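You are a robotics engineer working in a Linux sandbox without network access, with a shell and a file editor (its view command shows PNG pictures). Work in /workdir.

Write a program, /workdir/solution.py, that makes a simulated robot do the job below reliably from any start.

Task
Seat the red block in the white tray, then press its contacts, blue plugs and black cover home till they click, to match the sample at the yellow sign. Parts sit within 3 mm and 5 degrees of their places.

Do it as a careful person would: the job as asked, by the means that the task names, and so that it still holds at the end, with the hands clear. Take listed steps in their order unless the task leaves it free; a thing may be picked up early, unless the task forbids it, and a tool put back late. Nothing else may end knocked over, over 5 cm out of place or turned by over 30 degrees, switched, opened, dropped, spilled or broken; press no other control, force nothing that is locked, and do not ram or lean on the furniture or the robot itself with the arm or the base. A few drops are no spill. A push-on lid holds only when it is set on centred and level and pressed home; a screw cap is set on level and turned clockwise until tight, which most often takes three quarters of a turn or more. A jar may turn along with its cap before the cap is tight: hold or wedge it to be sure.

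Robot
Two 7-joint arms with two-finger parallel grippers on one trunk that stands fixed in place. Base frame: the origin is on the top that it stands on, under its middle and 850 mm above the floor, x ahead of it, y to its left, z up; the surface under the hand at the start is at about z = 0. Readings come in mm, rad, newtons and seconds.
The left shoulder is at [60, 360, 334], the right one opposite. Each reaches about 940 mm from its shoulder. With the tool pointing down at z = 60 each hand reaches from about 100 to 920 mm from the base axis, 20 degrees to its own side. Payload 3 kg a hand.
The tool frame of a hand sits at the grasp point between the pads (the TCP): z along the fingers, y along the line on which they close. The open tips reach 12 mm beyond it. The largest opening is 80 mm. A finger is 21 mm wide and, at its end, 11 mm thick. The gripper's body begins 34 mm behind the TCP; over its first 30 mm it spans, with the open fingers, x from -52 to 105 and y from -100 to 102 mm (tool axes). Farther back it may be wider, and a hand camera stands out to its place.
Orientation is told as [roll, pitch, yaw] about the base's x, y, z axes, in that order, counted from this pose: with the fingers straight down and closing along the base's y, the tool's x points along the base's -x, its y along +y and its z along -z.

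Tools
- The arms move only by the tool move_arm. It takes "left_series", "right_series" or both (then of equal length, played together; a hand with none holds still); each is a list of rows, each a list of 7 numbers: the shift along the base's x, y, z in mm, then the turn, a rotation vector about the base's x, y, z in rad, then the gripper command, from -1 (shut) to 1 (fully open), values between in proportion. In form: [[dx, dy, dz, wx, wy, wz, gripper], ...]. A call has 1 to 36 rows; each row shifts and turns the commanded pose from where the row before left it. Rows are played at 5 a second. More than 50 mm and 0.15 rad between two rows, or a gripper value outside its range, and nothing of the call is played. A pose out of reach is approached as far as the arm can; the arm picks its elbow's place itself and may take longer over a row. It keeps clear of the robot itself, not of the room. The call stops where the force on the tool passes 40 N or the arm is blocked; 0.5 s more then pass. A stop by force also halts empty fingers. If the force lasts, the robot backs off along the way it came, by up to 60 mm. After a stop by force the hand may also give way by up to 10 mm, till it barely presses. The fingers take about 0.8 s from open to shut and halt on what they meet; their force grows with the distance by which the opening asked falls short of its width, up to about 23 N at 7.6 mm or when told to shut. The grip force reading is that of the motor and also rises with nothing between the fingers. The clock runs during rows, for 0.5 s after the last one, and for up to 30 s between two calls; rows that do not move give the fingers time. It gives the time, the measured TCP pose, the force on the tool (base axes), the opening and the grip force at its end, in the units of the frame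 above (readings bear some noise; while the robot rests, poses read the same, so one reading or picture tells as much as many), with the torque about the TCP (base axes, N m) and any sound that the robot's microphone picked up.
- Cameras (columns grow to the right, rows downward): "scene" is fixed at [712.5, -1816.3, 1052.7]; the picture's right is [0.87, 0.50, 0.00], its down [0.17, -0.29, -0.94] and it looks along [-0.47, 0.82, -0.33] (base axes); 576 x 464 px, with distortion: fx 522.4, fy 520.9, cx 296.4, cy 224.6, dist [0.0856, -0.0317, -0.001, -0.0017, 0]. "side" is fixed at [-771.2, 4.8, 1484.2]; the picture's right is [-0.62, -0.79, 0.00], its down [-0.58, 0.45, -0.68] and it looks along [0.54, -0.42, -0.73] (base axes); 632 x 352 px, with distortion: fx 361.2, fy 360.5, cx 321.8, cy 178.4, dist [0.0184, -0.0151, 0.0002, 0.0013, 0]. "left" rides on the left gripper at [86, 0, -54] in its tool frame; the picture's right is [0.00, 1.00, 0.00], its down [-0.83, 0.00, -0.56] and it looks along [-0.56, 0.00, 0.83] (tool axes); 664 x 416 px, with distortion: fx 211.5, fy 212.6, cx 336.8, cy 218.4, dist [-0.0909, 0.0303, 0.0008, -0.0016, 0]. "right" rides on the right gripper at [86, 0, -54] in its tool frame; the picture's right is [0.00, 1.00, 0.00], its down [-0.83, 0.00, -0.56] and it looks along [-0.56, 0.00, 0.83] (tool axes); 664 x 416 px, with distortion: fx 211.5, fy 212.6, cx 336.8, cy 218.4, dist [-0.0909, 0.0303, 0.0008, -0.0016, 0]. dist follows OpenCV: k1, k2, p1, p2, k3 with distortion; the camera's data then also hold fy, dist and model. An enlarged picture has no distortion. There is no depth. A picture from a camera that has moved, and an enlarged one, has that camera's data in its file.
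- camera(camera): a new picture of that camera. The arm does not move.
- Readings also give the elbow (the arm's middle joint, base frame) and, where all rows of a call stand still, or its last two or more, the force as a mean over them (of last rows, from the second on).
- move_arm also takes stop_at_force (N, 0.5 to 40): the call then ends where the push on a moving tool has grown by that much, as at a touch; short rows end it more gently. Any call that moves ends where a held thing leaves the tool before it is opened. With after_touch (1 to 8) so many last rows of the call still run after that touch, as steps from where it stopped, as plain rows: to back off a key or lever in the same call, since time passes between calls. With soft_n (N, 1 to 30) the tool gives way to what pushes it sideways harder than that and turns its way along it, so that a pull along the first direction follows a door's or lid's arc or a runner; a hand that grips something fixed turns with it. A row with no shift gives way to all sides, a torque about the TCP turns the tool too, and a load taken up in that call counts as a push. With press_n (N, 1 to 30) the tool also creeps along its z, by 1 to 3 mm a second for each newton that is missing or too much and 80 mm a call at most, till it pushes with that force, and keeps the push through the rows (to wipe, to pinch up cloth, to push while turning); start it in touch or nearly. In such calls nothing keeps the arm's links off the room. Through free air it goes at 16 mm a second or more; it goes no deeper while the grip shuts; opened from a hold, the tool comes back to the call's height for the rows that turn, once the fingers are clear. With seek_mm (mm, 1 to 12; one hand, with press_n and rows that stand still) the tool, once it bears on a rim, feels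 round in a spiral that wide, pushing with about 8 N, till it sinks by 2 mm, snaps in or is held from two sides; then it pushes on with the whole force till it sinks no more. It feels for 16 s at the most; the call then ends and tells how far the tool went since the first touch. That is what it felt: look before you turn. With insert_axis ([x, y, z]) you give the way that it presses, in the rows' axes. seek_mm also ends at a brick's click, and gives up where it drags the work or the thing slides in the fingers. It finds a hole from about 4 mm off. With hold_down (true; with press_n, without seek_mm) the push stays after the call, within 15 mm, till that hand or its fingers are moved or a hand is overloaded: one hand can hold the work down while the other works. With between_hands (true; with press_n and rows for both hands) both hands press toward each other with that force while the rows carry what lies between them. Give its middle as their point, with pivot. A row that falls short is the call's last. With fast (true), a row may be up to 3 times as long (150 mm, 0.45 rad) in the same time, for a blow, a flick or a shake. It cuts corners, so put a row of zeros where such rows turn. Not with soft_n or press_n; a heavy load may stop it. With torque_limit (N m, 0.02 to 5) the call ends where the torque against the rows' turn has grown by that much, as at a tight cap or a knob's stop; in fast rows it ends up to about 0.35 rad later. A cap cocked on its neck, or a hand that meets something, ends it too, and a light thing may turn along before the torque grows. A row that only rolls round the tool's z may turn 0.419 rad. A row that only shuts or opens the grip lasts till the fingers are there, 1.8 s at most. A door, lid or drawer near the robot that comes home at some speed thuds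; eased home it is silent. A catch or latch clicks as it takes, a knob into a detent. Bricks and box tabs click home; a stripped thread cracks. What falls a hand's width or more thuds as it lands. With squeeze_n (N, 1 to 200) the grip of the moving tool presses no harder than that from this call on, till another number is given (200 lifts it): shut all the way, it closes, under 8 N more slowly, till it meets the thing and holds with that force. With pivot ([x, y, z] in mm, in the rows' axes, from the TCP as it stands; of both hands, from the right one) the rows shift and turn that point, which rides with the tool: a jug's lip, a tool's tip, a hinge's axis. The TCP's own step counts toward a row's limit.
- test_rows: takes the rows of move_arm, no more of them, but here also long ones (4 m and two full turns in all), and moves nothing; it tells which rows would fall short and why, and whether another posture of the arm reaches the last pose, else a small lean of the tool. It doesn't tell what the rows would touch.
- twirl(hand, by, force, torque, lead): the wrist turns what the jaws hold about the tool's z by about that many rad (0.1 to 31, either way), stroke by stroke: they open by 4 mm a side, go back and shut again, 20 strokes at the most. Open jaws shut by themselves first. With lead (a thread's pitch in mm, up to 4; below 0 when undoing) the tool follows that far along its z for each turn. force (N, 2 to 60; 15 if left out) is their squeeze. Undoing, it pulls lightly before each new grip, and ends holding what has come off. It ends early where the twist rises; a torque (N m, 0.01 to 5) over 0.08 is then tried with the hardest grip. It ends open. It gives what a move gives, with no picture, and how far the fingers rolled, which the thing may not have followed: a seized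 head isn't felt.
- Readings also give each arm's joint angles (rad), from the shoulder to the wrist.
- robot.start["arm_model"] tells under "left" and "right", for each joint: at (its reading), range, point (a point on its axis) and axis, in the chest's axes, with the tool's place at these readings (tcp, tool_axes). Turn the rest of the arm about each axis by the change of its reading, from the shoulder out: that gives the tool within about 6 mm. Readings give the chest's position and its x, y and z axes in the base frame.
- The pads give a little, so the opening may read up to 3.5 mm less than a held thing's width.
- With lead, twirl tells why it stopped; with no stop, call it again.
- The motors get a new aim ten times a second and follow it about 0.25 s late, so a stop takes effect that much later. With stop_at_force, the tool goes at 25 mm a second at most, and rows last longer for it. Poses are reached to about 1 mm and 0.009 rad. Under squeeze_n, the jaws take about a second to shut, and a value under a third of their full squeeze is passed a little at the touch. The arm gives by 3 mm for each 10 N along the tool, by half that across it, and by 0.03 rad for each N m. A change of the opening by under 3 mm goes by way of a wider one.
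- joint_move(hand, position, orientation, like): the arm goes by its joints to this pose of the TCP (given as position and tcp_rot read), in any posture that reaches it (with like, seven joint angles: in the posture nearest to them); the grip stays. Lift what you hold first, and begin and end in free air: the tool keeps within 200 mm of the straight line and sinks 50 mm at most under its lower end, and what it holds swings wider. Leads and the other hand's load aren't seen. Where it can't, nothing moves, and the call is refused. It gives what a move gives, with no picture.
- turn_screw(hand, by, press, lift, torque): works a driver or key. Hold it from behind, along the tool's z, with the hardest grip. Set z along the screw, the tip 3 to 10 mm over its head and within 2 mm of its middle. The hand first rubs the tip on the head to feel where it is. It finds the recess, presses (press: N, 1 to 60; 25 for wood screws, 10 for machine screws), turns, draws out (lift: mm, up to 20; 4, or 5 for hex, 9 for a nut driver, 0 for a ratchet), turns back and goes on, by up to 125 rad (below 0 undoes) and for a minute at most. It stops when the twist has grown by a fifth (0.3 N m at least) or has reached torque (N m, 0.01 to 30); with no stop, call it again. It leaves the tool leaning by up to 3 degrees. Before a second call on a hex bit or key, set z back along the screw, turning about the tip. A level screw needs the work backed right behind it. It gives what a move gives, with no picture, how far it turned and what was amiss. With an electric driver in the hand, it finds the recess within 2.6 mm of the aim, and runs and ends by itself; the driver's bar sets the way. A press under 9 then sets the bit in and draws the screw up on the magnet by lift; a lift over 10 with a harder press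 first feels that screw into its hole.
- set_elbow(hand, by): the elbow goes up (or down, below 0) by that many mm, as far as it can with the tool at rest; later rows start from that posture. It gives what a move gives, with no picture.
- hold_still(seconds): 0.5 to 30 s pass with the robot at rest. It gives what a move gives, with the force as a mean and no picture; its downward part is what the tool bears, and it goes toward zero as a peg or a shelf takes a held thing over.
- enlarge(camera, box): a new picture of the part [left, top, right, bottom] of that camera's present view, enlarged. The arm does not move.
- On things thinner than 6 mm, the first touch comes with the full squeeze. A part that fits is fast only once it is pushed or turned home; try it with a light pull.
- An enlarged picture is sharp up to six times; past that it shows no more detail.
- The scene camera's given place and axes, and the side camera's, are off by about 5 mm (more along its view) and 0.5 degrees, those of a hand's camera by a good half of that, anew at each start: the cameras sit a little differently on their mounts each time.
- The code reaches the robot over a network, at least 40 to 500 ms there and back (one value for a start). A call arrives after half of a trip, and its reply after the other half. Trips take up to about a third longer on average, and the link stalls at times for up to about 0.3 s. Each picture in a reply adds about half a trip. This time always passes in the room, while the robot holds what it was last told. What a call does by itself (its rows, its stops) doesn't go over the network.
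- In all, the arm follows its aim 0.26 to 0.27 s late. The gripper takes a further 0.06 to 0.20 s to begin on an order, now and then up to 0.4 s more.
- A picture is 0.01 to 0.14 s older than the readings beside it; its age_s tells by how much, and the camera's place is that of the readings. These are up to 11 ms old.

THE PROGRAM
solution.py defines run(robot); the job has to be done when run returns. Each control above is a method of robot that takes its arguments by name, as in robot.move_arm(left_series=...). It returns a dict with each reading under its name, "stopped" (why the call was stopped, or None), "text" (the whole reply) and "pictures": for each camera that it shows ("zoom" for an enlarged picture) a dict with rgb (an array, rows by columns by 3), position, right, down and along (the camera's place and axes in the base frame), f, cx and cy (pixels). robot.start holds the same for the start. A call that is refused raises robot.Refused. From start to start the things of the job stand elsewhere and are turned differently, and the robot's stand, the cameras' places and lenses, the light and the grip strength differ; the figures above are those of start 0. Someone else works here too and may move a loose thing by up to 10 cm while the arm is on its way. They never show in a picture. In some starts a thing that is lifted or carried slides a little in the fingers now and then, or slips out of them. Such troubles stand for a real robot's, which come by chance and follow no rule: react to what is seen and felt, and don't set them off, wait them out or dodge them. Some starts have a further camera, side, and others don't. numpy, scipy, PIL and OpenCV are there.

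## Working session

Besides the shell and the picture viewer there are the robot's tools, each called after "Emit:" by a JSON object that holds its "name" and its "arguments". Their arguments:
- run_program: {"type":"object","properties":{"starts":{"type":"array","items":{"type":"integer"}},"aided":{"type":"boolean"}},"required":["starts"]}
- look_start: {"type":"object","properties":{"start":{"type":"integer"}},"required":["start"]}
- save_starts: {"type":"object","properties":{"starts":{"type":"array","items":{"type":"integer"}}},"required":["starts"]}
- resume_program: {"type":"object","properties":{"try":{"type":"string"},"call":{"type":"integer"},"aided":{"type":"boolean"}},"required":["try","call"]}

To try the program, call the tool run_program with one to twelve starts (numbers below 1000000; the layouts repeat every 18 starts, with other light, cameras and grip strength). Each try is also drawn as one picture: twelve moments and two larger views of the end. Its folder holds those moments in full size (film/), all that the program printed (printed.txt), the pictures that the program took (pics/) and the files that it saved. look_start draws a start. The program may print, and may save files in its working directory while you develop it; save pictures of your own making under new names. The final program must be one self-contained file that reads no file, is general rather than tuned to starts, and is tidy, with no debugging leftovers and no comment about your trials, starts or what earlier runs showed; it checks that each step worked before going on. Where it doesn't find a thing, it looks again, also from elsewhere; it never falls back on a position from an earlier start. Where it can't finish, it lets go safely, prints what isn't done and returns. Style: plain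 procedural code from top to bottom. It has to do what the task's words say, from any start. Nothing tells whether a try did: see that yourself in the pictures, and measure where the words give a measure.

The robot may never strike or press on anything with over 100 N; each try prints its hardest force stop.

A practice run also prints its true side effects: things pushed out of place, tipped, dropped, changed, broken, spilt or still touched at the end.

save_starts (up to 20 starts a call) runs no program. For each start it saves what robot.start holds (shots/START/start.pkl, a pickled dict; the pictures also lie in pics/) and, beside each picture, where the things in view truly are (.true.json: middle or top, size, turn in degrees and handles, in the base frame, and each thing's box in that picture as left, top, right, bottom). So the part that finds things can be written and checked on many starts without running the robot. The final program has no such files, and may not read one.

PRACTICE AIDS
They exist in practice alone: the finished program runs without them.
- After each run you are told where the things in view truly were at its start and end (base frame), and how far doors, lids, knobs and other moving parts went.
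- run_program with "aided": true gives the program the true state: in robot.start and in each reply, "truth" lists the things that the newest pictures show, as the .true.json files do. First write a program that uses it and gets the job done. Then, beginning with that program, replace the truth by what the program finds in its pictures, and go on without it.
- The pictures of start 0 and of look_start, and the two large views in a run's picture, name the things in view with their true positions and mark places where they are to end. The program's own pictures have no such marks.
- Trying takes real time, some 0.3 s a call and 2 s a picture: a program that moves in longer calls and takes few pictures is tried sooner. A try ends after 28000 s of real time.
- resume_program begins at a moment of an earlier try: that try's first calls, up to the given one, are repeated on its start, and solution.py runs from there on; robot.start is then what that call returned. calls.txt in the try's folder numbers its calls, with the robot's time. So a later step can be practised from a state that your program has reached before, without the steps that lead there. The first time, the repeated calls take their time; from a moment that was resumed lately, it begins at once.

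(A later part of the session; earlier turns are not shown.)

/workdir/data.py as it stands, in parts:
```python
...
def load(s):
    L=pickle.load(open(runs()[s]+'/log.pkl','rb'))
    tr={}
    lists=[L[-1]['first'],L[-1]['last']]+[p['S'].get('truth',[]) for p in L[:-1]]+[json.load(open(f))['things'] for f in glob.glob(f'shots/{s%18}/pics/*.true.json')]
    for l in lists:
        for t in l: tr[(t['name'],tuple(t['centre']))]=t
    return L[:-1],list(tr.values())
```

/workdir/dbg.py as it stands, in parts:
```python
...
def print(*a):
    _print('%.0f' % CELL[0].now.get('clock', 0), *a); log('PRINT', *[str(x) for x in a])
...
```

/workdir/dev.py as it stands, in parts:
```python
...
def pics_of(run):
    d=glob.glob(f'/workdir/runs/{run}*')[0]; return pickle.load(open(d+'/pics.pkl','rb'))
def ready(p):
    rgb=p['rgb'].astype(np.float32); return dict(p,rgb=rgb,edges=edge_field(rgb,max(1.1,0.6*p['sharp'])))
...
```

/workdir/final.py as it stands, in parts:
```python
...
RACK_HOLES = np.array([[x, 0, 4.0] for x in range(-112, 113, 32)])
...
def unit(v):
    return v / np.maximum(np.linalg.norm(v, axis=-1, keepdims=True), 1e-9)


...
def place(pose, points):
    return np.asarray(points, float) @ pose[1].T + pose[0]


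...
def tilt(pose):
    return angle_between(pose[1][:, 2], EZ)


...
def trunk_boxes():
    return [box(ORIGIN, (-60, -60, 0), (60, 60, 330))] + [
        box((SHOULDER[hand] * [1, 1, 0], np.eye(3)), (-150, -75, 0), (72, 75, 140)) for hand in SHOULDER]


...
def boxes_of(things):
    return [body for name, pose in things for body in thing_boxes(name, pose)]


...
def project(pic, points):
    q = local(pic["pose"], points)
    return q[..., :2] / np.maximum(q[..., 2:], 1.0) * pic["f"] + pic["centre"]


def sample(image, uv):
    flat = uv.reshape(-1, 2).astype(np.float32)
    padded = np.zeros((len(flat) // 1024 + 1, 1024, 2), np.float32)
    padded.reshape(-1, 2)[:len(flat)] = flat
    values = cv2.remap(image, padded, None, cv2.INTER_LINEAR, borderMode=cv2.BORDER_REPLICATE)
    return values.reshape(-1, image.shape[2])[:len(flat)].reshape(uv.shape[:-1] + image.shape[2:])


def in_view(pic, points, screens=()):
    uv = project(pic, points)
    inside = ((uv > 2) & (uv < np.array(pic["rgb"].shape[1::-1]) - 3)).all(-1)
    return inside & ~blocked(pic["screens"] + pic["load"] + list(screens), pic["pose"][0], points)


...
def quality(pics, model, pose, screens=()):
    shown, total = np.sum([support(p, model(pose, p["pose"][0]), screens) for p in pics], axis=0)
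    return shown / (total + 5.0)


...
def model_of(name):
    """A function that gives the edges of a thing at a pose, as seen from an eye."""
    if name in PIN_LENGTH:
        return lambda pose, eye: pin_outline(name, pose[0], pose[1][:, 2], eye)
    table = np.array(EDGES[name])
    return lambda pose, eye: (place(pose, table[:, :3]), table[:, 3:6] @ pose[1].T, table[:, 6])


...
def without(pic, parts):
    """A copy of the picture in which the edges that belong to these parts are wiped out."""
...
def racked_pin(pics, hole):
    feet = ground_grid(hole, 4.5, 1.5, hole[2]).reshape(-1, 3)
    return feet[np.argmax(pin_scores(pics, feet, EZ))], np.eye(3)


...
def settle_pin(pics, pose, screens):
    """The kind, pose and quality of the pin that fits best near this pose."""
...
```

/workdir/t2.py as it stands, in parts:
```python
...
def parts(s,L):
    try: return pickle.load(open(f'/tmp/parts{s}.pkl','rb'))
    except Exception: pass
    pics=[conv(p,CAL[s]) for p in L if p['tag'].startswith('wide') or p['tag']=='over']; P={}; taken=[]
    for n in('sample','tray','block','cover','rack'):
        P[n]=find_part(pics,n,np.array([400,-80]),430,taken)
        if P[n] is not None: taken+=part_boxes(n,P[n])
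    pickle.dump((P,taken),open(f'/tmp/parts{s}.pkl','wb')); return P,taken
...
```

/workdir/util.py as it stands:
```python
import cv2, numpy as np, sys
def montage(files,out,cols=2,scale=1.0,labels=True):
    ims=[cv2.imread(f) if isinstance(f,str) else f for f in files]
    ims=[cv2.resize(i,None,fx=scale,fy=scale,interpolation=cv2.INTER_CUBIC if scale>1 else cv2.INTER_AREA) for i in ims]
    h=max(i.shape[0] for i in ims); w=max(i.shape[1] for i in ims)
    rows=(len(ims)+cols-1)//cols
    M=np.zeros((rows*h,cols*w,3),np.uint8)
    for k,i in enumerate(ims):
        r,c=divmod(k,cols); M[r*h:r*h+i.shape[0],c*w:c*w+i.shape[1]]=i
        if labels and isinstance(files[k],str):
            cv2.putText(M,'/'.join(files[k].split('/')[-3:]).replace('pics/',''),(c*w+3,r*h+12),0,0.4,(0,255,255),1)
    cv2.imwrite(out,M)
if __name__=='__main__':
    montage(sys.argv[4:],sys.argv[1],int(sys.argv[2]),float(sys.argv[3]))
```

```bash
cd /workdir; cat dbg.py dev.py rep.py; nproc; free -g; ls runs | tail -30
```

```text
# ======== development wrappers (not part of the final program)
import pickle, time, traceback
np.set_printoptions(precision=1, suppress=True, linewidth=200)
LOGF = open('trace.txt', 'w'); PICS = []; CELL = []; T0 = time.time()
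def fmt(v):
    if isinstance(v, tuple) and len(v) == 2 and isinstance(v[1], np.ndarray) and v[1].shape == (3, 3):
        e = Rotation.from_matrix(v[1] if v[1][2, 2] > 0 else v[1] @ TOOL_DOWN).as_euler('ZYX', degrees=True)
        return '<%s|%s>' % (' '.join('%.1f' % x for x in v[0]), ' '.join('%.1f' % x for x in e))
    if isinstance(v, SimpleNamespace): return '.'
    if isinstance(v, dict): return 'pic%d' % v['id'] if 'id' in v else '{..}'
    if isinstance(v, (list, tuple)): return '[' + ','.join(fmt(x) for x in v[:14]) + ']'
    if isinstance(v, np.ndarray): return str(v) if v.size < 7 else 'arr'
    if isinstance(v, float): return '%.2f' % v
    return str(v)
def log(*a):
    c = CELL[0].now.get('clock', 0) if CELL else 0
    LOGF.write('%6.1f ' % c + ' '.join(x if isinstance(x, str) else fmt(x) for x in a) + '\n'); LOGF.flush()
def wrap_fn(name, before=None, after=None):
    f = globals()[name]
    def g(*a, **k):
        if before: before(*a, **k)
        r = f(*a, **k)
        if after: after(r, *a, **k)
        return r
    globals()[name] = g
_print = print
def print(*a):
    _print('%.0f' % CELL[0].now.get('clock', 0), *a); log('PRINT', *[str(x) for x in a])
LAST = {}
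def _note(c, r):
    CELL or CELL.append(c); LAST['text'] = r['text']
wrap_fn('note', _note)
def _play(r, c, h, poses, **o):
    t = tool_pose(c, h); extra = [l[:70] for l in LAST['text'].split('\n') if not l.startswith(('left', 'right', 'chest', 'clock', 'truth'))]
    log('  play', h[0], len(poses), str(o.get('stop_at_force', '')), t, 'err', t[0] - poses[-1][0], 'F', np.array(c.now[h + '_contact_force']), 'w', c.now[h + '_width'], str(extra or ''))
wrap_fn('play', None, _play)
def _photo(p, c, h, pts):
    p['id'] = len(PICS); PICS.append({k: (v.astype(np.uint8) if k == 'rgb' else v) for k, v in p.items() if k != 'edges'}); PICS[-1]['sharp'] = p['f'] / np.linalg.norm(np.mean(pts, axis=0) - p['given'][0])
    PICS[-1]['state'] = dict(pins=list(c.pins), parts=dict(c.parts), seated=dict(c.seated), load={k: dict(vars(v)) for k, v in c.load.items()}, hand=h, truth=c.now.get('truth'))
    log('  photo', p['id'], h[0], 'settle', p['tool'][0] - tool_pose(c, h)[0])
wrap_fn('photograph', None, _photo)
wrap_fn('way_to', None, lambda r, c, h, g, then=(): r is None and log('  noway', h[0], g, 'strain', float(max(strain(h, p) for p in (g, *then)))))
wrap_fn('find_part', None, lambda r, pics, n, *a, **k: log(' find_part', pics, n, r, r and float(quality(pics, model_of(n), r))))
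wrap_fn('find_pins', None, lambda r, pics, *a: log(' find_pins', pics, ' '.join('%s%s:%.2f' % (k[0], fmt(np.r_[middle(k, p), tilt(p)]), q) for k, p, q in r)))
wrap_fn('calibrate', None, lambda r, c, h: log('calib', h, c.correction[h], c.parts['tray']))
wrap_fn('hover_over', None, lambda r, c, n, p: log(' grasp', n, p, r, c.opening[r[0]]))
wrap_fn('read_sample', None, lambda r, c: log('pattern', c.pattern))
wrap_fn('close_on', None, lambda r, c, h, *a: log(' closed', c.load[h].pose, c.load[h].width))
wrap_fn('measure_load', None, lambda r, c, h, p, *a: log(' held', p, str(a), r, c.load[h].pose, float(quality([dict(p, load=[])], model_of(c.load[h].name), compose(p['tool'], c.load[h].pose)))))
wrap_fn('refit_base', None, lambda r, c, p, n: log(' base', p, c.parts[n], float(quality([p], model_of(n), c.parts[n], boxes_of(seated_pins(c))))))
wrap_fn('best_part', None, lambda r, pics, n, g, sp, sc: len(g) == 1 and log(' best_part', pics, n, r, r and float(quality(pics, model_of(n), r, sc))))
wrap_fn('find_propped_part', None, lambda r, pics, n, *a: log(' propped', pics, n, r, r and float(quality(pics, model_of(n), r))))
wrap_fn('lower', None, lambda r, *a: log(' lower', float(r)))
for _n in ('seat_block', 'seat_pin', 'seat_cover', 'survey', 'search_patch', 'hand_over', 'put_down', 'press_pin'):
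    wrap_fn(_n, lambda c, *a, _n=_n, **k: log('==', _n, *a, 'real %.0f cpu %.0f' % (time.time() - T0, time.process_time())))
_run = run
def run(robot):
    try: _run(robot)
    finally:
        pickle.dump(PICS, open('pics.pkl', 'wb')); _print('real %.0f cpu %.0f pics %d clicks %d' % (time.time() - T0, time.process_time(), len(PICS), CELL[0].clicks))
import numpy as np,cv2,pickle,time,glob,sys
src=''.join(open(f).read() for f in sorted(glob.glob('/workdir/src/*.py')))
exec(compile(src,'src','exec'))
from util import montage
np.set_printoptions(precision=2,suppress=True,linewidth=200)
def pics_of(run):
    d=glob.glob(f'/workdir/runs/{run}*')[0]; return pickle.load(open(d+'/pics.pkl','rb'))
def ready(p):
    rgb=p['rgb'].astype(np.float32); return dict(p,rgb=rgb,edges=edge_field(rgb,max(1.1,0.6*p['sharp'])))
def draw(pic,edges,k=1,im=None,col=(0,255,0)):
    if im is None: im=cv2.resize(pic['rgb'].astype(np.uint8)[...,::-1],None,fx=k,fy=k,interpolation=cv2.INTER_CUBIC)
    P,T,w=edges; ok=(w>0)&in_view(dict(pic,load=[]),P)
    for u in project(pic,P[ok]): cv2.circle(im,tuple(((u+0.5)*k-0.5).round().astype(int)),1 if k>1 else 0,col,-1)
    return im
def show(ims,cols=2,scale=1.0):
    import os
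    if os.path.exists('/tmp/m.png'): os.remove('/tmp/m.png')
    montage([np.ascontiguousarray(i['rgb'][...,::-1]).astype(np.uint8) if isinstance(i,dict) else i for i in ims],'/tmp/m.png',cols,scale)
if __name__=='__main__':
    P=pics_of(sys.argv[1]); show([P[int(i)] for i in sys.argv[2:]])
import sys,glob,re
for d in sorted(glob.glob(f'/workdir/runs/{sys.argv[1]}_*'),key=lambda d:int(d.split('start')[1])):
    print(d.split('/')[-1],' | '.join(l.strip()[:110] for l in open(d+'/printed.txt').read().strip().split('\n')[-14:]))
2
               total        used        free      shared  buff/cache   available
Mem:               3           0           3           0           0           3
Swap:              0           0           0
003_start0
004_start0
005_start0
006_start0
007_start13
007_start15
007_start3
007_start4
008_start1
008_start10
008_start11
008_start12
008_start16
008_start18
008_start2
008_start5
008_start6
008_start7
008_start8
008_start9
009_start4
010_start1
010_start3
011_start3
012_start3
013_start3
014_start0
014_start15
014_start3
014_start4
```

```bash
cd /workdir; python3 rep.py 014; cat summ.py | head -30; python3 summ.py 2>/dev/null | cut -c1-260 | head -60
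```

```text
014_start0 254 silver pin 7: there is no room to take it | 270 silver pin 7: there is no room to take it | 292 silver pin 7: there is no room to take it | 313 silver pin 7: there is no room to take it | 328 silver pin 7: there is no room to take it | 378 silver pin 7: there is no room to take it | 388 Not done: silver pin 7, gold pin 8, blue pin 4, blue pin 5, cover | real 821 cpu 143 pics 55 clicks 4
014_start3 File "solution.py", line 1413, in run | while steps and persist(cell, *steps[0]): | ~~~~~~~^^^^^^^^^^^^^^^^^ | File "solution.py", line 1386, in persist | step(cell, *arguments) | ~~~~^^^^^^^^^^^^^^^^^^ | File "solution.py", line 1442, in g | r = f(*a, **k) | File "solution.py", line 1358, in seat_cover | height = press(cell, cell.hand, compose(seat, flat_pose(x, 0, SIZE["cover"][2], 0)), 38.0, 30.0) | File "solution.py", line 1306, in press | for _, tool, _ in sorted(options, key=lambda option: strain(hand, option[2])): | ^^^^^^^^^^ | ValueError: too many values to unpack (expected 3)
014_start4 83 block: there is no room to take it | 91 block: there is no room to take it | 125 block: it did not go into the pocket | 138 block: it did not go into the pocket | 152 block: it did not go into the pocket | 166 block: it did not go into the pocket | 178 Not done: block, silver pin 1, gold pin 2, silver pin 3, silver pin 6, silver pin 7, gold pin 8, blue pin  | real 325 cpu 63 pics 27 clicks 0
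014_start15 217 silver pin 6: it did not go into its hole | 414 silver pin 7: there is no room to take it | 687 silver pin 7: there is no room to take it | 696 silver pin 7: there is no room to take it | 708 silver pin 7: there is no room to take it | 719 silver pin 7: there is no room to take it | 731 silver pin 7: there is no room to take it | 741 Not done: silver pin 7, gold pin 8, blue pin 4, blue pin 5, cover | real 1325 cpu 316 pics 133 clicks 4
import json,glob,pickle
for s in range(18):
    seen={}
    for f in sorted(glob.glob(f'shots/{s}/pics/*.true.json')):
        for t in json.load(open(f))['things']:
            seen[(t['name'],tuple(t['centre']))]=t
    st=pickle.load(open(f'shots/{s}/start.pkl','rb'))
    print('==',s,st['left_position'],st['right_position'],list(st['pictures']))
    for k,t in sorted(seen.items()):
        if 'straight pin' in k[0]: continue
        print('  ',t['name'],t['centre'],t.get('size'),t.get('yaw'),t.get('tilt'),t.get('foot_top_z'), {a:b for a,b in t.items() if a not in('name','centre','size','yaw','tilt','foot_top_z','box','handles','moves','axis','pivot','now','shut_open')} or '')
== 0 [539.8, 233.1, 334.9] [614.5, -263.8, 333.2] ['scene', 'right', 'left', 'side']
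   backlight button [653.0, -455.0, 34.0] None None None None 
   black cover [306.0, 226.0, 10.0] [111.0, 50.0, 20.0] -55.0 0 [0.0, 20.0] 
   gold contact [323.0, -94.0, 21.0] [12.0, 12.0, 42.0] 111.0 0 [0.0, 42.0] 
   hopper lid [539.0, -470.0, 140.0] None None None None 
   red block [563.0, -60.0, 12.0] [104.0, 50.0, 24.0] -141.0 0 [0.0, 24.0] 
   silver contact [401.0, -129.0, 21.0] [12.0, 12.0, 42.0] 100.0 0 [0.0, 42.0] 
   silver contact [414.0, -81.0, 25.0] [12.0, 12.0, 42.0] 135.0 0 [4.0, 46.0] 
   silver contact [478.0, -161.0, 21.0] [12.0, 12.0, 42.0] 143.0 0 [0.0, 42.0] 
   silver contact [505.0, -178.0, 21.0] [12.0, 12.0, 42.0] 174.0 0 [0.0, 42.0] 
   white tray [415.0, 71.0, 12.0] [140.0, 84.0, 24.0] -27.0 0 [0.0, 24.0] 
== 1 [560.1, 150.6, 298.0] [483.8, -282.8, 305.7] ['scene', 'right', 'left', 'side']
   backlight button [653.0, -455.0, 34.0] None None None None 
   black cover [332.0, 140.0, 10.0] [111.0, 50.0, 20.0] -135.0 0 [0.0, 20.0] 
   blue plug [264.0, 0.0, 19.0] [12.0, 12.0, 38.0] -1.0 0 [0.0, 38.0] 
   contact rack [357.0, -25.0, 10.0] [256.0, 30.0, 20.0] 135.0 0 [0.0, 20.0] 
   gold contact [331.0, 66.0, 21.0] [12.0, 12.0, 42.0] -34.0 0 [0.0, 42.0] 
   gold contact [388.0, 56.0, 21.0] [12.0, 12.0, 42.0] -79.0 0 [0.0, 42.0] 
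   hopper lid [539.0, -470.0, 140.0] None None None None 
   red block [571.0, -137.0, 12.0] [104.0, 50.0, 24.0] -131.0 0 [0.0, 24.0] 
   silver contact [283.0, -126.0, 21.0] [12.0, 12.0, 42.0] 35.0 0 [0.0, 42.0] 
   silver contact [310.0, -26.0, 21.0] [12.0, 12.0, 42.0] 38.0 0 [0.0, 42.0] 
   silver contact [379.0, -122.0, 21.0] [12.0, 12.0, 42.0] 56.0 0 [0.0, 42.0] 
   silver contact [436.0, -154.0, 21.0] [12.0, 12.0, 42.0] -136.0 0 [0.0, 42.0] 
   white tray [491.0, -1.0, 12.0] [140.0, 84.0, 24.0] 114.0 0 [0.0, 24.0] 
== 2 [594.1, 240.1, 289.2] [589.5, -203.9, 257.2] ['scene', 'right', 'left', 'side']
   backlight button [653.0, -455.0, 34.0] None None None None 
   black cover [336.0, 127.0, 10.0] [111.0, 50.0, 20.0] -133.0 0 [0.0, 20.0] 
   blue plug [183.0, 77.0, 19.0] [12.0, 12.0, 38.0] -86.0 0 [0.0, 38.0] 
   blue plug [211.0, -24.0, 19.0] [12.0, 12.0, 38.0] -158.0 0 [0.0, 38.0] 
   contact rack [357.0, -25.0, 10.0] [256.0, 30.0, 20.0] 135.0 0 [0.0, 20.0] 
   gold contact [277.0, -85.0, 21.0] [12.0, 12.0, 42.0] 133.0 0 [0.0, 42.0] 
   gold contact [356.0, -89.0, 21.0] [12.0, 12.0, 42.0] 135.0 0 [0.0, 42.0] 
   hopper lid [539.0, -470.0, 140.0] None None None None 
   red block [592.0, -177.0, 12.0] [104.0, 50.0, 24.0] -95.0 0 [0.0, 24.0] 
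   silver contact [364.0, 23.0, 21.0] [12.0, 12.0, 42.0] 28.0 0 [0.0, 42.0] 
   silver contact [407.0, -145.0, 21.0] [12.0, 12.0, 42.0] -12.0 0 [0.0, 42.0] 
   silver contact [447.0, -168.0, 21.0] [12.0, 12.0, 42.0] -50.0 0 [0.0, 42.0] 
   silver contact [528.0, -90.0, 21.0] [12.0, 12.0, 42.0] -160.0 0 [0.0, 42.0] 
   white tray [450.0, 45.0, 12.0] [140.0, 84.0, 24.0] -54.0 0 [0.0, 24.0] 
== 3 [512.9, 257.4, 346.9] [634.9, -272.8, 248.7] ['scene', 'right', 'left', 'side']
   backlight button [653.0, -455.0, 34.0] None None None None 
   black cover [348.0, 129.0, 10.0] [111.0, 50.0, 20.0] -135.0 0 [0.0, 20.0] 
   blue plug [290.0, 56.0, 19.0] [12.0, 12.0, 38.0] -87.0 0 [0.0, 38.0] 
   blue plug [333.0, 198.0, 19.0] [12.0, 12.0, 38.0] 163.0 0 [0.0, 38.0] 
   contact rack [397.0, -72.0, 10.0] [256.0, 30.0, 20.0] 138.0 0 [0.0, 20.0] 
   gold contact [373.0, -80.0, 24.0] [12.0, 12.0, 42.0] -155.0 9 [2.0, 46.0] 
   gold contact [504.0, -35.0, 21.0] [12.0, 12.0, 42.0] -54.0 0 [0.0, 42.0] 
   hopper lid [539.0, -470.0, 140.0] None None None None 
   red block [569.0, -93.0, 12.0] [104.0, 50.0, 24.0] 81.0 0 [0.0, 24.0] 
   silver contact [222.0, -30.0, 21.0] [12.0, 12.0, 42.0] -116.0 0 [0.0, 42.0] 
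   silver contact [371.0, -142.0, 21.0] [12.0, 12.0, 42.0] 174.0 0 [0.0, 42.0] 
   silver contact [407.0, -162.0, 21.0] [12.0, 12.0, 42.0] 88.0 0 [0.0, 42.0] 
   silver contact [454.0, -44.0, 21.0] [12.0, 12.0, 42.0] -135.0 0 [0.0, 42.0] 
   white tray [448.0, 63.0, 12.0] [140.0, 84.0, 24.0] 141.0 0 [0.0, 24.0] 
== 4 [573.8, -4.4, 286.9] [339.1, -507.5, 337.3] ['scene', 'right', 'left', 'side']
   backlight button [140.0, -683.0, 34.0] None None None None 
   black cover [362.0, -63.0, 10.0] [111.0, 50.0, 20.0] 27.0 0 [0.0, 20.0] 
   blue plug [170.0, -12.0, 19.0] [12.0, 12.0, 38.0] -164.0 0 [0.0, 38.0] 
   blue plug [194.0, -92.0, 19.0] [12.0, 12.0, 38.0] 66.0 0 [0.0, 38.0] 
```

```bash
cd /workdir; cut -c1-200 runs/014_start3/trace.txt | head -120
```

```text
   2.9   play l 10  <350.6 580.6 400.7|-7.7 -0.2 -0.1> err [0.6 0.6 0.7] F [-0.1  0.3 -0.3] w 79.90 
   6.0   play r 9  <414.6 -36.4 405.2|45.2 14.1 0.0> err [ 0.6 -0.2  1.2] F [0.  1.1 0.1] w 79.60 
   6.0   photo 0 r settle [ 0.1  0.1 -0.1]
   6.0  find_part [pic0] sample <196.6 191.0 0.1|135.1 -0.0 -0.0> 0.71
   6.0  find_part [pic0] tray <445.2 63.7 -0.1|141.3 0.0 0.0> 0.91
   6.0  find_part [pic0] block <564.5 -91.1 -0.1|80.6 0.0 0.0> 0.86
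  12.5   play r 8  <462.3 60.6 157.8|-7.4 0.0 -0.2> err [-0.3 -0.7 -0. ] F [ 0.4  0.  -0.3] w 79.60 
  12.5   photo 1 r settle [-0.2 -0.   0.1]
  19.8   play r 27  <425.2 60.1 150.4|-167.1 0.2 0.0> err [0.5 0.9 2. ] F [0.2 0.3 0.3] w 79.60 
  19.8   photo 2 r settle [-0.6 -0.3  0.1]
  24.4   play r 13  <439.2 90.6 130.2|102.6 -0.2 0.4> err [ 0.  -0.3  0.6] F [-0.6  0.4  0.3] w 79.60 
  24.4   photo 3 r settle [-0.5 -0.4  0.1]
  27.2   play r 5  <459.8 107.7 209.6|72.6 14.6 -0.1> err [ 0.6 -0.1  1.1] F [-0.1  0.5  0.3] w 79.60 
  27.2   photo 4 r settle [-0.5  0.2 -0.1]
  27.2  find_part [pic1] tray <448.9 65.5 -4.5|141.4 -0.0 0.0> 0.92
  27.2  find_part [pic2] tray <447.3 60.7 -4.0|141.4 0.0 -0.0> 0.92
  27.2  find_part [pic3] tray <444.8 63.7 -4.3|141.4 0.0 0.0> 0.90
  27.2  find_part [pic4] tray <444.9 64.5 -4.5|141.4 0.0 0.0> 0.94
  27.2 calib right <-1.5 1.9 -2.9|0.1 -0.3 0.3> <447.5 63.2 -0.6|141.1 0.0 0.0>
  27.2 == survey real 37 cpu 6
  31.8   play r 5  <343.2 172.5 301.2|52.6 28.8 -0.3> err [-0.5 -2.  -0.1] F [-0.4 -0.1  0.1] w 79.60 
  31.8   photo 5 r settle [-0.   0.4  0.2]
  35.1   play r 7  <481.2 -64.7 323.4|52.7 9.5 0.5> err [-1.5  1.5  0.5] F [0.1 0.3 0.5] w 79.60 
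  35.1   photo 6 r settle [0.5 0.1 0.6]
  38.3   play r 6  <283.1 80.8 324.2|52.4 8.6 -0.1> err [-0.3 -0.8  0.4] F [ 0.8 -0.2 -0.3] w 79.60 
  38.3   photo 7 r settle [-0.  -0.4  0. ]
  41.5   play r 7  <542.4 26.5 298.5|52.6 29.5 0.2> err [-0.4 -0.  -2.2] F [ 0.2  0.7 -0.3] w 79.60 
  41.5   photo 8 r settle [-0.1 -0.1  0.3]
  41.5  find_part [pic5,pic6,pic7,pic8] tray <447.9 62.0 -1.3|141.2 0.0 0.0> 0.94
  41.5  find_part [pic5,pic6,pic7,pic8] block <568.3 -94.8 -0.6|80.8 0.0 0.0> 0.84
  41.5  find_part [pic5,pic6,pic7,pic8] cover <347.6 127.7 -1.7|44.8 0.0 -0.0> 0.81
  41.5  find_part [pic5,pic6,pic7,pic8] rack <395.9 -73.4 -0.8|138.1 0.0 0.0> 0.84
  41.5  find_pins [pic5,pic6,pic7,pic8] b[289.4  55.6  18.3   0.9]:0.72 g[503.3 -36.7  20.5   1.1]:0.69 b[333.6 196.6  18.2   0.5]:0.66 g[371.9 -80.7  21.8   7.4]:0.50 s[ 405.6 -163.4   20.4    0.1]:0
  69.1   play r 10  <263.9 258.5 171.8|44.8 33.8 -0.5> err [0.8 1.  1.2] F [ 0.6 -0.1 -0.4] w 79.60 
  69.1   photo 9 r settle [-0.2 -0.3 -0.3]
  73.3   play r 12  <204.8 185.0 202.9|-35.0 0.3 0.2> err [-0.3  0.2  0.3] F [0.1 0.3 0.1] w 79.60 
  73.3   photo 10 r settle [-0.5  0.  -0.1]
  73.3  find_part [pic9,pic10] sample <197.3 190.7 0.4|134.8 0.0 0.0> 0.71
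  73.3 pattern [silver,gold,silver,blue,blue,silver,silver,gold]
  73.3 == seat_block real 122 cpu 31
  78.3   play r 10  <558.0 -34.6 149.2|7.8 0.4 0.2> err [1.  1.2 2.8] F [-0.7  0.   0. ] w 79.60 
  78.3   photo 11 r settle [-0.4 -0.3 -0.1]
  80.7   play r 3  <573.1 -155.8 148.1|7.3 -0.2 0.2> err [ 0.6 -1.   1.7] F [-0.1 -0.3 -0.9] w 79.60 
  80.7   photo 12 r settle [ 0.1  0.  -0. ]
  80.7  best_part [pic11,pic12] block <568.4 -93.5 -1.0|80.7 0.0 0.0> 0.85
  80.7  find_pins [pic11,pic12] g[503.8 -35.1  20.9   3. ]:0.71 s[535.7 -69.7   5.2  96.3]:0.18
  88.2   play r 12  <567.6 -94.1 59.7|80.6 -0.2 0.1> err [-0.8 -0.6 -2.3] F [ 1.3  0.9 -0.7] w 68.00 
  88.2  grasp block <568.4 -93.5 -1.0|80.7 0.0 0.0> [right,<568.4 -93.5 21.5|80.7 0.0 0.0>] 68
  88.2   photo 13 r settle [-0.2  0.   0.2]
  91.2   play r 5 4.0 <567.5 -93.1 20.7|80.5 -0.2 0.1> err [-0.6  0.4 -0.8] F [-0.5  1.3 -0.9] w 68.00 
  93.3   play r 1  <567.3 -92.6 20.6|80.5 0.2 -0.2> err [-0.6  0.7 -0.6] F [-0.3  0.3 -0.7] w 49.90 
  93.3  closed <0.4 -0.0 21.2|-0.0 0.4 0.0> 49.90
  97.1   play r 12  <411.6 91.0 103.8|141.4 -0.4 -0.1> err [-1.   0.6 -0.1] F [ 0.1 -0.2 -2.5] w 49.90 
  97.1   photo 14 r settle [-0.5  0.1 -0.1]
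  97.1  base pic14 <447.1 63.2 -1.3|141.1 0.0 0.0> 0.92
  99.2   play r 2  <446.9 62.8 83.8|141.3 -0.5 -0.2> err [-0.  -0.6 -1.1] F [ 0.3 -0.1 -1.7] w 49.90 
  99.2   photo 15 r settle [-0.4 -0.2 -0.3]
  99.2  held pic15 (6, 12, 20) True <-0.1 0.5 21.4|-0.1 -0.1 -0.0> 0.76
 104.1   play r 5 5.0 <448.1 64.1 47.9|141.1 0.0 -0.1> err [ 0.6  0.5 -0.2] F [-0.2  0.  -2.1] w 49.90 
 104.1  lower -0.24
 106.8   play r 8 7.0 <447.9 63.5 36.0|141.3 0.0 0.0> err [ 0.4 -0.1  3.7] F [-0.2 -0.3 -0.6] w 49.90 ['stopped in row 8 (right hand): the force on the tool changed by as muc']
 106.8  lower 0.86
 108.1   play r 1  <447.9 63.5 36.0|141.0 0.0 0.0> err [0. 0. 0.] F [0.5 1.2 0.1] w 58.70 
 111.1   play r 5  <411.5 13.0 160.1|140.9 0.0 -0.2> err [-0.8 -1.4 -0.7] F [-0.1 -0.2 -0.9] w 58.70 
 111.1   photo 16 r settle [-0.5  0.3  0.7]
 113.5   play r 3  <488.2 107.9 160.5|141.0 -0.1 0.3> err [ 0.4  0.2 -0.3] F [-0.9  0.  -0.7] w 58.70 
 113.5   photo 17 r settle [-0.8 -0.1 -0.2]
 113.5  best_part [pic16,pic17] block <447.2 63.5 14.2|141.2 0.1 -0.2> 0.81
 113.5 == seat_pin 0 silver real 190 cpu 38
 117.9   play r 7  <457.6 -136.8 141.9|122.9 0.2 -0.2> err [-0.4 -3.2  0.5] F [-0.7 -0.5 -0.1] w 58.70 
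 117.9   photo 18 r settle [-0.4 -0.2  0.5]
 121.0   play r 7  <421.7 -104.5 143.4|168.3 0.0 0.0> err [0.1 0.8 2. ] F [-0.2 -0.2  0.3] w 58.70 
 121.0   photo 19 r settle [-0.3 -0.2 -0. ]
 121.0  find_pins [pic18,pic19] s[ 406.1 -162.4   20.3    0.9]:0.54 s[ 370.2 -141.8   20.1    0.1]:0.50 s[ 414.5 -167.9   22.5    2.7]:0.21 s[ 380.3 -138.7   22.9    7.7]:0.21 s[ 370.  -160.7    6.2  
 128.6   play r 5  <404.9 -161.1 62.7|149.9 -0.2 0.0> err [-0.7  1.3  0.4] F [-0.4 -0.1 -0.4] w 21.80 
 128.6  grasp silver <406.4 -162.3 -0.7|-0.0 -0.9 0.0> [right,<406.0 -162.4 33.3|150.0 -0.0 0.0>] 22
 128.6   photo 20 r settle [-0.5  0.1  0.1]
 131.2   play r 4 4.0 <406.2 -162.8 33.5|150.0 -0.2 0.0> err [ 0.7 -0.2  0.2] F [ 0.8 -0.8  0. ] w 21.80 
 132.5   play r 1  <406.2 -162.9 33.5|150.0 -0.2 0.0> err [ 0.4 -0.2  0.1] F [0.9 0.3 0.2] w 6.80 
 132.5  closed <-0.5 0.0 34.2|-0.0 0.2 0.0> 6.80
 135.9   play r 9  <483.7 49.8 114.9|156.3 0.4 0.0> err [-1.2  0.3  3. ] F [ 0.  -0.5  0.2] w 6.80 
 135.9   photo 21 r settle [-0.6 -0.1  0.1]
 135.9  base pic21 <446.7 63.8 13.7|141.2 -0.0 0.0> 0.75
 135.9  held pic21 (0, 12, 0) True <-0.5 0.4 34.2|0.0 0.2 0.2> 0.58
 138.8   play r 5 4.0 <484.5 50.5 76.3|156.2 -0.1 0.4> err [-0.   0.3  0.3] F [-0.6 -0.1  0.2] w 6.80 
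 138.8  lower 0.32
 141.5   play r 7 3.5 <485.0 50.7 66.9|156.2 -0.1 0.4> err [0.5 0.5 0.9] F [ 0.4 -0.3 -0.2] w 6.80 ['stopped in row 7 (right hand): the force on the tool changed by as muc']
 141.5  lower 0.92
 144.2   play r 8 16.0 <485.4 50.2 56.9|156.2 -0.4 0.1> err [0.9 0.  9.3] F [-0.2 -0.7  0.9] w 6.80 ['heard: snap', 'stopped in row 8 (right hand): the force on the tool changed by as muc']
 144.2  lower 2.92
 145.4   play r 1  <484.5 49.7 56.8|156.2 -0.4 0.1> err [-0.9 -0.5 -0.1] F [0.2 0.2 0.1] w 12.80 
 146.4   play r 1  <484.1 50.7 96.6|156.2 -0.4 0.0> err [-0.9  0.7 -0.3] F [-0.2  0.8 -0.7] w 12.80 
 146.4 == seat_pin 1 gold real 234 cpu 45
 148.8   play r 2  <537.8 14.4 143.2|148.3 -0.1 -0.4> err [-0.8  0.3  1.3] F [-0.3  0.3  0.9] w 12.80 
 148.8   photo 22 r settle [-0.4  0.  -0.3]
 151.1   play r 3  <475.7 -89.4 140.3|148.4 0.4 -0.1> err [ 0.1 -1.4 -1.6] F [ 0.1 -0.7  0.2] w 12.80 
 151.1   photo 23 r settle [-0.4  0.1 -0.1]
 151.1  find_pins [pic22,pic23] g[503.  -35.2  20.    0.5]:0.78 s[461.9 -41.9  20.4   5. ]:0.26 s[511.6   8.8   4.6  95.7]:0.23 s[513.4 -35.1  19.3   1.8]:0.19
 157.9   play r 5  <502.4 -34.6 61.3|150.1 0.3 0.1> err [-0.3  0.7 -0.7] F [0.2 0.6 0. ] w 21.50 
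 157.9  grasp gold <503.2 -35.1 -1.0|-0.0 -0.5 0.2> [right,<502.9 -35.2 33.0|150.0 -0.0 0.0>] 22
 157.9   photo 24 r settle [-0.3 -0.1  0.5]
 160.5   play r 4 4.0 <502.8 -35.4 33.1|150.1 -0.2 -0.1> err [-0.1 -0.1  0.1] F [ 0.2 -0.5 -0.5] w 21.50 
 161.9   play r 1  <502.9 -35.4 33.2|150.1 -0.2 -0.1> err [ 0.  -0.1  0.1] F [-1.3  0.7  0.6] w 4.70 
 161.9  closed <0.2 -0.0 34.1|-0.0 0.2 -0.0> 4.70
 164.7   play r 6  <464.8 64.7 110.1|156.2 -0.3 0.4> err [ 0.6 -1.  -1.7] F [ 0.3  0.5 -0.2] w 4.70 
 164.7   photo 25 r settle [-0.6  0.2 -0.1]
 164.7  base pic25 <446.5 63.3 13.8|141.2 -0.0 -0.0> 0.79
 164.7  held pic25 (0, 12, 0) True <0.2 0.4 34.1|-0.0 0.2 0.4> 0.56
 167.5   play r 5 4.0 <463.0 66.3 76.3|156.2 -0.3 0.3> err [-1.3  0.5  0.4] F [ 0.5 -0.3  0.1] w 4.80 
 167.5  lower 0.38
 170.2   play r 7 3.5 <465.0 66.0 67.3|156.1 -0.3 0.3> err [0.7 0.2 1.4] F [-0.1 -1.6  0.7] w 4.80 ['stopped in row 7 (right hand): the force on the tool changed by as muc']
 170.2  lower 1.38
 172.7   play r 8 16.0 <464.9 66.3 56.1|156.2 0.0 0.4> err [0.6 0.5 8.6] F [-0.1 -0.3  0.7] w 4.80 ['heard: snap', 'stopped in row 8 (right hand): the force on the tool changed by as muc']
 172.7  lower 2.18
 174.1   play r 1  <464.9 66.3 56.1|156.2 0.0 0.4> err [0. 0. 0.] F [ 0.1 -0.5 -1. ] w 11.20 
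 175.4   play r 1  <465.8 66.3 96.2|156.1 0.0 0.3> err [ 0.9 -0.   0.1] F [-0.7  0.1  0. ] w 11.20 
 175.4 == seat_pin 2 silver real 275 cpu 50
 178.3   play r 5  <408.7 -95.1 142.1|144.7 0.1 0.0> err [ 0.7 -0.4  1. ] F [-0.3  0.   0.1] w 11.20 
 178.3   photo 26 r settle [-0.4  0.  -0. ]
 180.8   play r 3  <399.6 -2.0 140.8|144.8 0.2 0.4> err [ 0.3  1.  -0.3] F [-0.3  0.6  0.4] w 11.20 
```

```bash
cd /workdir; cat > t7.py <<'EOF'
from dev import *
import re
for run in ('014_start0','014_start15','014_start3'):
    P=pics_of(run); d=glob.glob(f'runs/{run}*')[0]
    sets=[[int(x) for x in re.findall(r'pic(\d+)',l.split(']')[0])] for l in open(d+'/trace.txt') if 'find_pins' in l]
    n=0
    for ids in sets:
        if ids[-1]+1>=len(P): continue
        st=P[ids[-1]+1]['state']; parts=st['parts']
        if 'rack' not in parts: continue
        pics=[ready(P[i]) for i in ids]; taken=boxes_of(parts.items())+trunk_boxes()
        out=[]
        for hole in place(parts['rack'],RACK_HOLES):
            if not all(in_view(p,hole+np.array([[0,0,20.],[0,0,44]])).all() for p in pics[:2]): out.append('   -   '); continue
            k,pose,q=settle_pin(pics,racked_pin(pics,hole),taken)
            out.append('%s%.2f/%2.0f'%(k[0],q,tilt(pose)))
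        if any('/' in o for o in out):
            print(run,ids,' '.join(out)); n+=1
            if n>11: break
EOF
python3 t7.py; python3 summ.py | awk '/^== (0|15|3) /{f=1;print;next} /^==/{f=0} f' | grep -v 'backlight\|hopper'
```

```text
014_start0 [5, 6, 7, 8] s0.32/ 2 s0.50/ 1 s0.25/ 2 s0.27/ 2 s0.29/ 1 s0.32/ 1 s0.27/ 4 s0.32/ 2
014_start0 [22, 23]    -       -    s0.26/ 2 s0.18/ 4 s0.24/ 4 s0.15/ 4    -       -   
014_start0 [31, 32] s0.15/ 4 s0.60/ 2 s0.12/ 5    -       -       -       -       -   
014_start0 [35, 36]    -       -       -       -       -       -       -    s0.13/ 3
014_start0 [37, 38, 39, 40] s0.21/ 1 s0.45/ 2 s0.32/ 0 s0.40/ 1 s0.33/ 0 s0.39/ 1 s0.38/ 2 s0.36/ 2
014_start15 [5, 6, 7, 8] s0.33/ 1 s0.27/ 2 s0.41/ 1 s0.28/ 2 s0.28/ 1 s0.33/ 1 s0.33/ 2 s0.30/ 3
014_start15 [22, 23] s0.21/ 1    -       -       -       -       -       -       -   
014_start15 [26, 27]    -       -       -       -       -    s0.21/ 2 s0.11/ 2 s0.16/ 5
014_start15 [40, 41, 42, 43] s0.24/ 2 s0.30/ 2 s0.47/ 1 s0.38/ 2 s0.40/ 2 s0.31/ 2 s0.28/ 2 s0.30/ 1
014_start15 [44, 45]    -    s0.12/ 4 s0.60/ 1 s0.14/ 5 s0.18/ 5 s0.08/ 2 s0.09/ 1    -   
014_start15 [48, 49, 50, 51] s0.32/ 2 s0.31/ 2 s0.45/ 2 s0.29/ 1 s0.25/ 1 s0.35/ 2 s0.35/ 3 s0.41/ 1
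014_start15 [52, 53]    -       -       -       -       -       -    s0.18/10 s0.12/10
014_start15 [54, 55] s0.07/ 1 s0.20/ 7 s0.51/ 0 s0.18/ 7 s0.24/ 8    -       -       -   
014_start15 [58, 59]    -       -       -       -       -    s0.21/10 s0.15/ 3 s0.07/ 1
014_start15 [72, 73]    -       -       -    s0.22/ 3 s0.19/ 8 s0.17/ 5 s0.15/ 7    -   
014_start15 [78, 79, 80, 81] s0.32/ 1 s0.34/ 3 s0.40/ 2 s0.41/ 1 s0.32/ 2 s0.28/ 2 s0.24/ 2 s0.30/ 1
014_start15 [84, 85, 86, 87] s0.30/ 1 s0.26/ 2 s0.45/ 1 s0.29/ 2 s0.34/ 1 s0.36/ 2 s0.32/ 3 s0.46/ 1
014_start3 [5, 6, 7, 8] s0.33/ 1 s0.38/ 1 s0.40/ 1 s0.29/ 2 s0.25/ 2 s0.29/ 1 s0.28/ 1 s0.38/ 2
014_start3 [18, 19]    -    s0.21/ 1 s0.16/ 2    -       -       -       -       -   
014_start3 [22, 23]    -       -       -    s0.14/ 5    -       -       -       -   
014_start3 [26, 27]    -       -    s0.25/ 1 s0.19/ 2 s0.25/ 3    -       -       -   
014_start3 [35, 36]    -    s0.10/ 1 s0.19/ 3 s0.20/ 2 s0.21/ 3    -       -       -   
014_start3 [49, 50]    -       -    s0.24/ 6 s0.23/ 6 s0.15/ 7 s0.18/ 8    -       -   
014_start3 [53, 54]    -       -       -       -       -       -       -    s0.19/ 6
== 0 [539.8, 233.1, 334.9] [614.5, -263.8, 333.2] ['scene', 'right', 'left', 'side']
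   black cover [306.0, 226.0, 10.0] [111.0, 50.0, 20.0] -55.0 0 [0.0, 20.0] 
   gold contact [323.0, -94.0, 21.0] [12.0, 12.0, 42.0] 111.0 0 [0.0, 42.0] 
   red block [563.0, -60.0, 12.0] [104.0, 50.0, 24.0] -141.0 0 [0.0, 24.0] 
   silver contact [401.0, -129.0, 21.0] [12.0, 12.0, 42.0] 100.0 0 [0.0, 42.0] 
   silver contact [414.0, -81.0, 25.0] [12.0, 12.0, 42.0] 135.0 0 [4.0, 46.0] 
   silver contact [478.0, -161.0, 21.0] [12.0, 12.0, 42.0] 143.0 0 [0.0, 42.0] 
   silver contact [505.0, -178.0, 21.0] [12.0, 12.0, 42.0] 174.0 0 [0.0, 42.0] 
   white tray [415.0, 71.0, 12.0] [140.0, 84.0, 24.0] -27.0 0 [0.0, 24.0] 
== 3 [512.9, 257.4, 346.9] [634.9, -272.8, 248.7] ['scene', 'right', 'left', 'side']
   black cover [348.0, 129.0, 10.0] [111.0, 50.0, 20.0] -135.0 0 [0.0, 20.0] 
   blue plug [290.0, 56.0, 19.0] [12.0, 12.0, 38.0] -87.0 0 [0.0, 38.0] 
   blue plug [333.0, 198.0, 19.0] [12.0, 12.0, 38.0] 163.0 0 [0.0, 38.0] 
   contact rack [397.0, -72.0, 10.0] [256.0, 30.0, 20.0] 138.0 0 [0.0, 20.0] 
   gold contact [373.0, -80.0, 24.0] [12.0, 12.0, 42.0] -155.0 9 [2.0, 46.0] 
   gold contact [504.0, -35.0, 21.0] [12.0, 12.0, 42.0] -54.0 0 [0.0, 42.0] 
   red block [569.0, -93.0, 12.0] [104.0, 50.0, 24.0] 81.0 0 [0.0, 24.0] 
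   silver contact [222.0, -30.0, 21.0] [12.0, 12.0, 42.0] -116.0 0 [0.0, 42.0] 
   silver contact [371.0, -142.0, 21.0] [12.0, 12.0, 42.0] 174.0 0 [0.0, 42.0] 
   silver contact [407.0, -162.0, 21.0] [12.0, 12.0, 42.0] 88.0 0 [0.0, 42.0] 
   silver contact [454.0, -44.0, 21.0] [12.0, 12.0, 42.0] -135.0 0 [0.0, 42.0] 
   white tray [448.0, 63.0, 12.0] [140.0, 84.0, 24.0] 141.0 0 [0.0, 24.0] 
== 15 [506.6, 317.6, 266.1] [538.5, -138.8, 267.4] ['scene', 'right', 'left', 'side']
   black cover [345.0, 172.0, 10.0] [111.0, 50.0, 20.0] -59.0 0 [0.0, 20.0] 
   blue plug [225.0, 68.0, 19.0] [12.0, 12.0, 38.0] 147.0 0 [0.0, 38.0] 
   blue plug [319.0, -58.0, 19.0] [12.0, 12.0, 38.0] -55.0 0 [0.0, 38.0] 
   contact rack [357.0, -25.0, 10.0] [256.0, 30.0, 20.0] 135.0 0 [0.0, 20.0] 
   gold contact [289.0, -31.0, 6.0] [12.0, 12.0, 42.0] 125.0 98 [-5.0, 17.0] 
   gold contact [483.0, -68.0, 21.0] [12.0, 12.0, 42.0] -89.0 0 [0.0, 42.0] 
   red block [578.0, -87.0, 12.0] [104.0, 50.0, 24.0] -147.0 0 [0.0, 24.0] 
   silver contact [322.0, 98.0, 21.0] [12.0, 12.0, 42.0] -61.0 0 [0.0, 42.0] 
   silver contact [391.0, -59.0, 25.0] [12.0, 12.0, 42.0] 135.0 0 [4.0, 46.0] 
   silver contact [461.0, -178.0, 21.0] [12.0, 12.0, 42.0] -90.0 0 [0.0, 42.0] 
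   silver contact [545.0, -36.0, 21.0] [12.0, 12.0, 42.0] 41.0 0 [0.0, 42.0] 
   white tray [456.0, 52.0, 12.0] [140.0, 84.0, 24.0] 140.0 0 [0.0, 24.0] 
```

```bash
cd /workdir; cat > sub.py <<'EOF'
def sub(f,a,b,n=1):
    p='/workdir/src/'+[x for x in __import__('os').listdir('/workdir/src') if x.startswith(f)][0]
    s=open(p).read()
    assert s.count(a)>=1, ('missing',a[:60])
    assert s.count(a)==n, ('count',s.count(a),a[:60])
    open(p,'w').write(s.replace(a,b))
EOF
cat > t7.py <<'EOF'
from dev import *
import dev,re
def support2(pic, edges, screens=()):
    points, tangents, weights = edges
    normal = unit((np.cross(tangents, points - pic["pose"][0]) @ pic["pose"][1])[..., :2])
    field = sample(pic["edges"], project(pic, points))
    match = field[..., 0] * (normal[..., 0] ** 2 - normal[..., 1] ** 2) + field[..., 1] * 2 * normal.prod(-1)
    weights = weights * in_view(pic, points, screens)
    if 'wipe' in pic: return (match * weights).sum(-1), (weights*(1-K*sample(pic['wipe'],project(pic,points))[...,0])).sum(-1)
    return (match * weights).sum(-1), weights.sum(-1)
dev.support=support2
def wo(p,parts):
    q=without(dict(p,edges=np.ones_like(p['edges'])),parts); w=1-q['edges'][...,:1]
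    return dict(p,edges=p['edges']*(1-w),wipe=np.ascontiguousarray(np.repeat(w,2,-1)))
K=1.0
for run in ('014_start0','014_start15','014_start3'):
    P=pics_of(run); d=glob.glob(f'runs/{run}*')[0]
    sets=[[int(x) for x in re.findall(r'pic(\d+)',l.split(']')[0])] for l in open(d+'/trace.txt') if 'find_pins' in l]
    n=0
    for ids in sets:
        if ids[-1]+1>=len(P): continue
        st=P[ids[-1]+1]['state']; parts=st['parts']
        if 'rack' not in parts: continue
        raw=[ready(P[i]) for i in ids]; pics=[wo(p,parts) for p in raw]; taken=boxes_of(parts.items())+trunk_boxes()
        out=[]
        for hole in place(parts['rack'],RACK_HOLES):
            if not all(in_view(p,hole+np.array([[0,0,20.],[0,0,44]])).all() for p in pics[:2]): out.append('    -    '); continue
            k,pose,q=settle_pin(raw,racked_pin(raw,hole),taken)
            out.append('%s%.2f/%.2f'%(k[0],q,quality(pics,model_of(k),pose,taken)))
        if any('/' in o for o in out):
            print(run,ids,' '.join(out)); n+=1
            if n>11: break
EOF
python3 t7.py
```

```text
014_start0 [5, 6, 7, 8] s0.32/0.02 s0.50/0.42 s0.25/0.02 s0.27/-0.00 s0.29/-0.03 s0.32/0.06 s0.27/0.02 s0.32/0.06
014_start0 [22, 23]     -         -     s0.26/0.06 s0.18/0.01 s0.24/0.02 s0.15/0.00     -         -    
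014_start0 [31, 32] s0.15/-0.03 s0.60/0.47 s0.12/-0.01     -         -         -         -         -    
014_start0 [35, 36]     -         -         -         -         -         -         -     s0.13/0.00
014_start0 [37, 38, 39, 40] s0.21/0.10 s0.45/0.43 s0.32/0.06 s0.40/0.10 s0.33/0.04 s0.39/0.14 s0.38/0.07 s0.36/0.08
014_start15 [5, 6, 7, 8] s0.33/0.02 s0.27/0.03 s0.41/0.47 s0.28/0.00 s0.28/0.05 s0.33/0.04 s0.33/0.01 s0.30/0.05
014_start15 [22, 23] s0.21/0.00     -         -         -         -         -         -         -    
014_start15 [26, 27]     -         -         -         -         -     s0.21/0.08 s0.11/0.04 s0.16/0.01
014_start15 [40, 41, 42, 43] s0.24/0.05 s0.30/0.10 s0.47/0.53 s0.38/0.09 s0.40/0.09 s0.31/0.07 s0.28/0.04 s0.30/0.08
014_start15 [44, 45]     -     s0.12/0.01 s0.60/0.45 s0.14/0.00 s0.18/0.02 s0.08/-0.02 s0.09/0.01     -    
014_start15 [48, 49, 50, 51] s0.32/0.04 s0.31/0.02 s0.45/0.51 s0.29/0.01 s0.25/-0.01 s0.35/0.01 s0.35/0.03 s0.41/0.09
014_start15 [52, 53]     -         -         -         -         -         -     s0.18/0.04 s0.12/0.00
014_start15 [54, 55] s0.07/-0.00 s0.20/0.02 s0.51/0.32 s0.18/0.00 s0.24/0.00     -         -         -    
014_start15 [58, 59]     -         -         -         -         -     s0.21/0.07 s0.15/0.02 s0.07/-0.04
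014_start15 [72, 73]     -         -         -     s0.22/0.03 s0.19/0.04 s0.17/0.02 s0.15/0.01     -    
014_start15 [78, 79, 80, 81] s0.32/0.10 s0.34/0.10 s0.40/0.36 s0.41/0.09 s0.32/0.09 s0.28/0.04 s0.24/0.01 s0.30/0.06
014_start15 [84, 85, 86, 87] s0.30/-0.00 s0.26/0.01 s0.45/0.50 s0.29/0.02 s0.34/0.02 s0.36/0.04 s0.32/0.05 s0.46/0.12
014_start3 [5, 6, 7, 8] s0.33/-0.03 s0.38/0.03 s0.40/0.02 s0.29/0.02 s0.25/0.02 s0.29/0.03 s0.28/0.01 s0.38/0.01
014_start3 [18, 19]     -     s0.21/0.05 s0.16/0.01     -         -         -         -         -    
014_start3 [22, 23]     -         -         -     s0.14/0.03     -         -         -         -    
014_start3 [26, 27]     -         -     s0.25/0.07 s0.19/0.05 s0.25/0.05     -         -         -    
014_start3 [35, 36]     -     s0.10/0.02 s0.19/0.07 s0.20/0.05 s0.21/0.14     -         -         -    
014_start3 [49, 50]     -         -     s0.24/0.07 s0.23/0.09 s0.15/0.02 s0.18/0.00     -         -    
014_start3 [53, 54]     -         -         -         -         -         -         -     s0.19/0.07
```

```bash
cd /workdir; python3 - <<'EOF'
import json,glob,collections
c=collections.Counter()
for s in range(18):
    seen={}
    for f in sorted(glob.glob(f'shots/{s}/pics/*.true.json')):
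        for t in json.load(open(f))['things']:
            seen[(t['name'],tuple(t['centre']))]=t
    for k in seen: c[k[0]]+=1
    if s in(0,4): print([ (k[0],k[1]) for k in seen if 'straight' in k[0]])
print(c)
EOF
ls runs/014_start3; head -c 600 runs/014_start3/calls.txt
```

```text
[('straight pin', (451.0, -572.0, 110.0)), ('straight pin', (439.0, -568.0, 110.0)), ('straight pin', (430.0, -572.0, 110.0)), ('straight pin', (423.0, -571.0, 110.0)), ('straight pin', (434.0, -581.0, 110.0)), ('straight pin', (434.0, -584.0, 110.0))]
[]
Counter({'silver contact': 70, 'straight pin': 30, 'gold contact': 28, 'blue plug': 27, 'white tray': 18, 'red block': 18, 'black cover': 18, 'hopper lid': 17, 'backlight button': 17, 'contact rack': 13, 'bent pin': 5})
calls.txt
film
film.png
pics
pics.pkl
printed.txt
solution.py
trace.txt
1 2.9 s move_arm
2 3.3 s test_rows
3 6.0 s move_arm
4 6.3 s enlarge
5 9.9 s test_rows
6 12.5 s move_arm
7 12.8 s enlarge
8 13.4 s test_rows
9 19.8 s move_arm
10 20.2 s enlarge
11 20.9 s test_rows
12 24.4 s move_arm
13 24.8 s enlarge
14 25.4 s test_rows
15 27.2 s move_arm
16 27.6 s enlarge
17 29.9 s test_rows
18 31.8 s move_arm
19 32.1 s enlarge
20 32.7 s test_rows
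21 35.1 s move_arm
22 35.5 s enlarge
23 36.1 s test_rows
24 38.3 s move_arm
25 38.6 s enlarge
26 39.2 s test_rows
27 41.5 s move_arm
28 41.8 s enlarge
29 66.3 s test_rows
30 69.1 s move_arm
31 69.5 s enlarge
32 70.0 s test_rows
33 73
```

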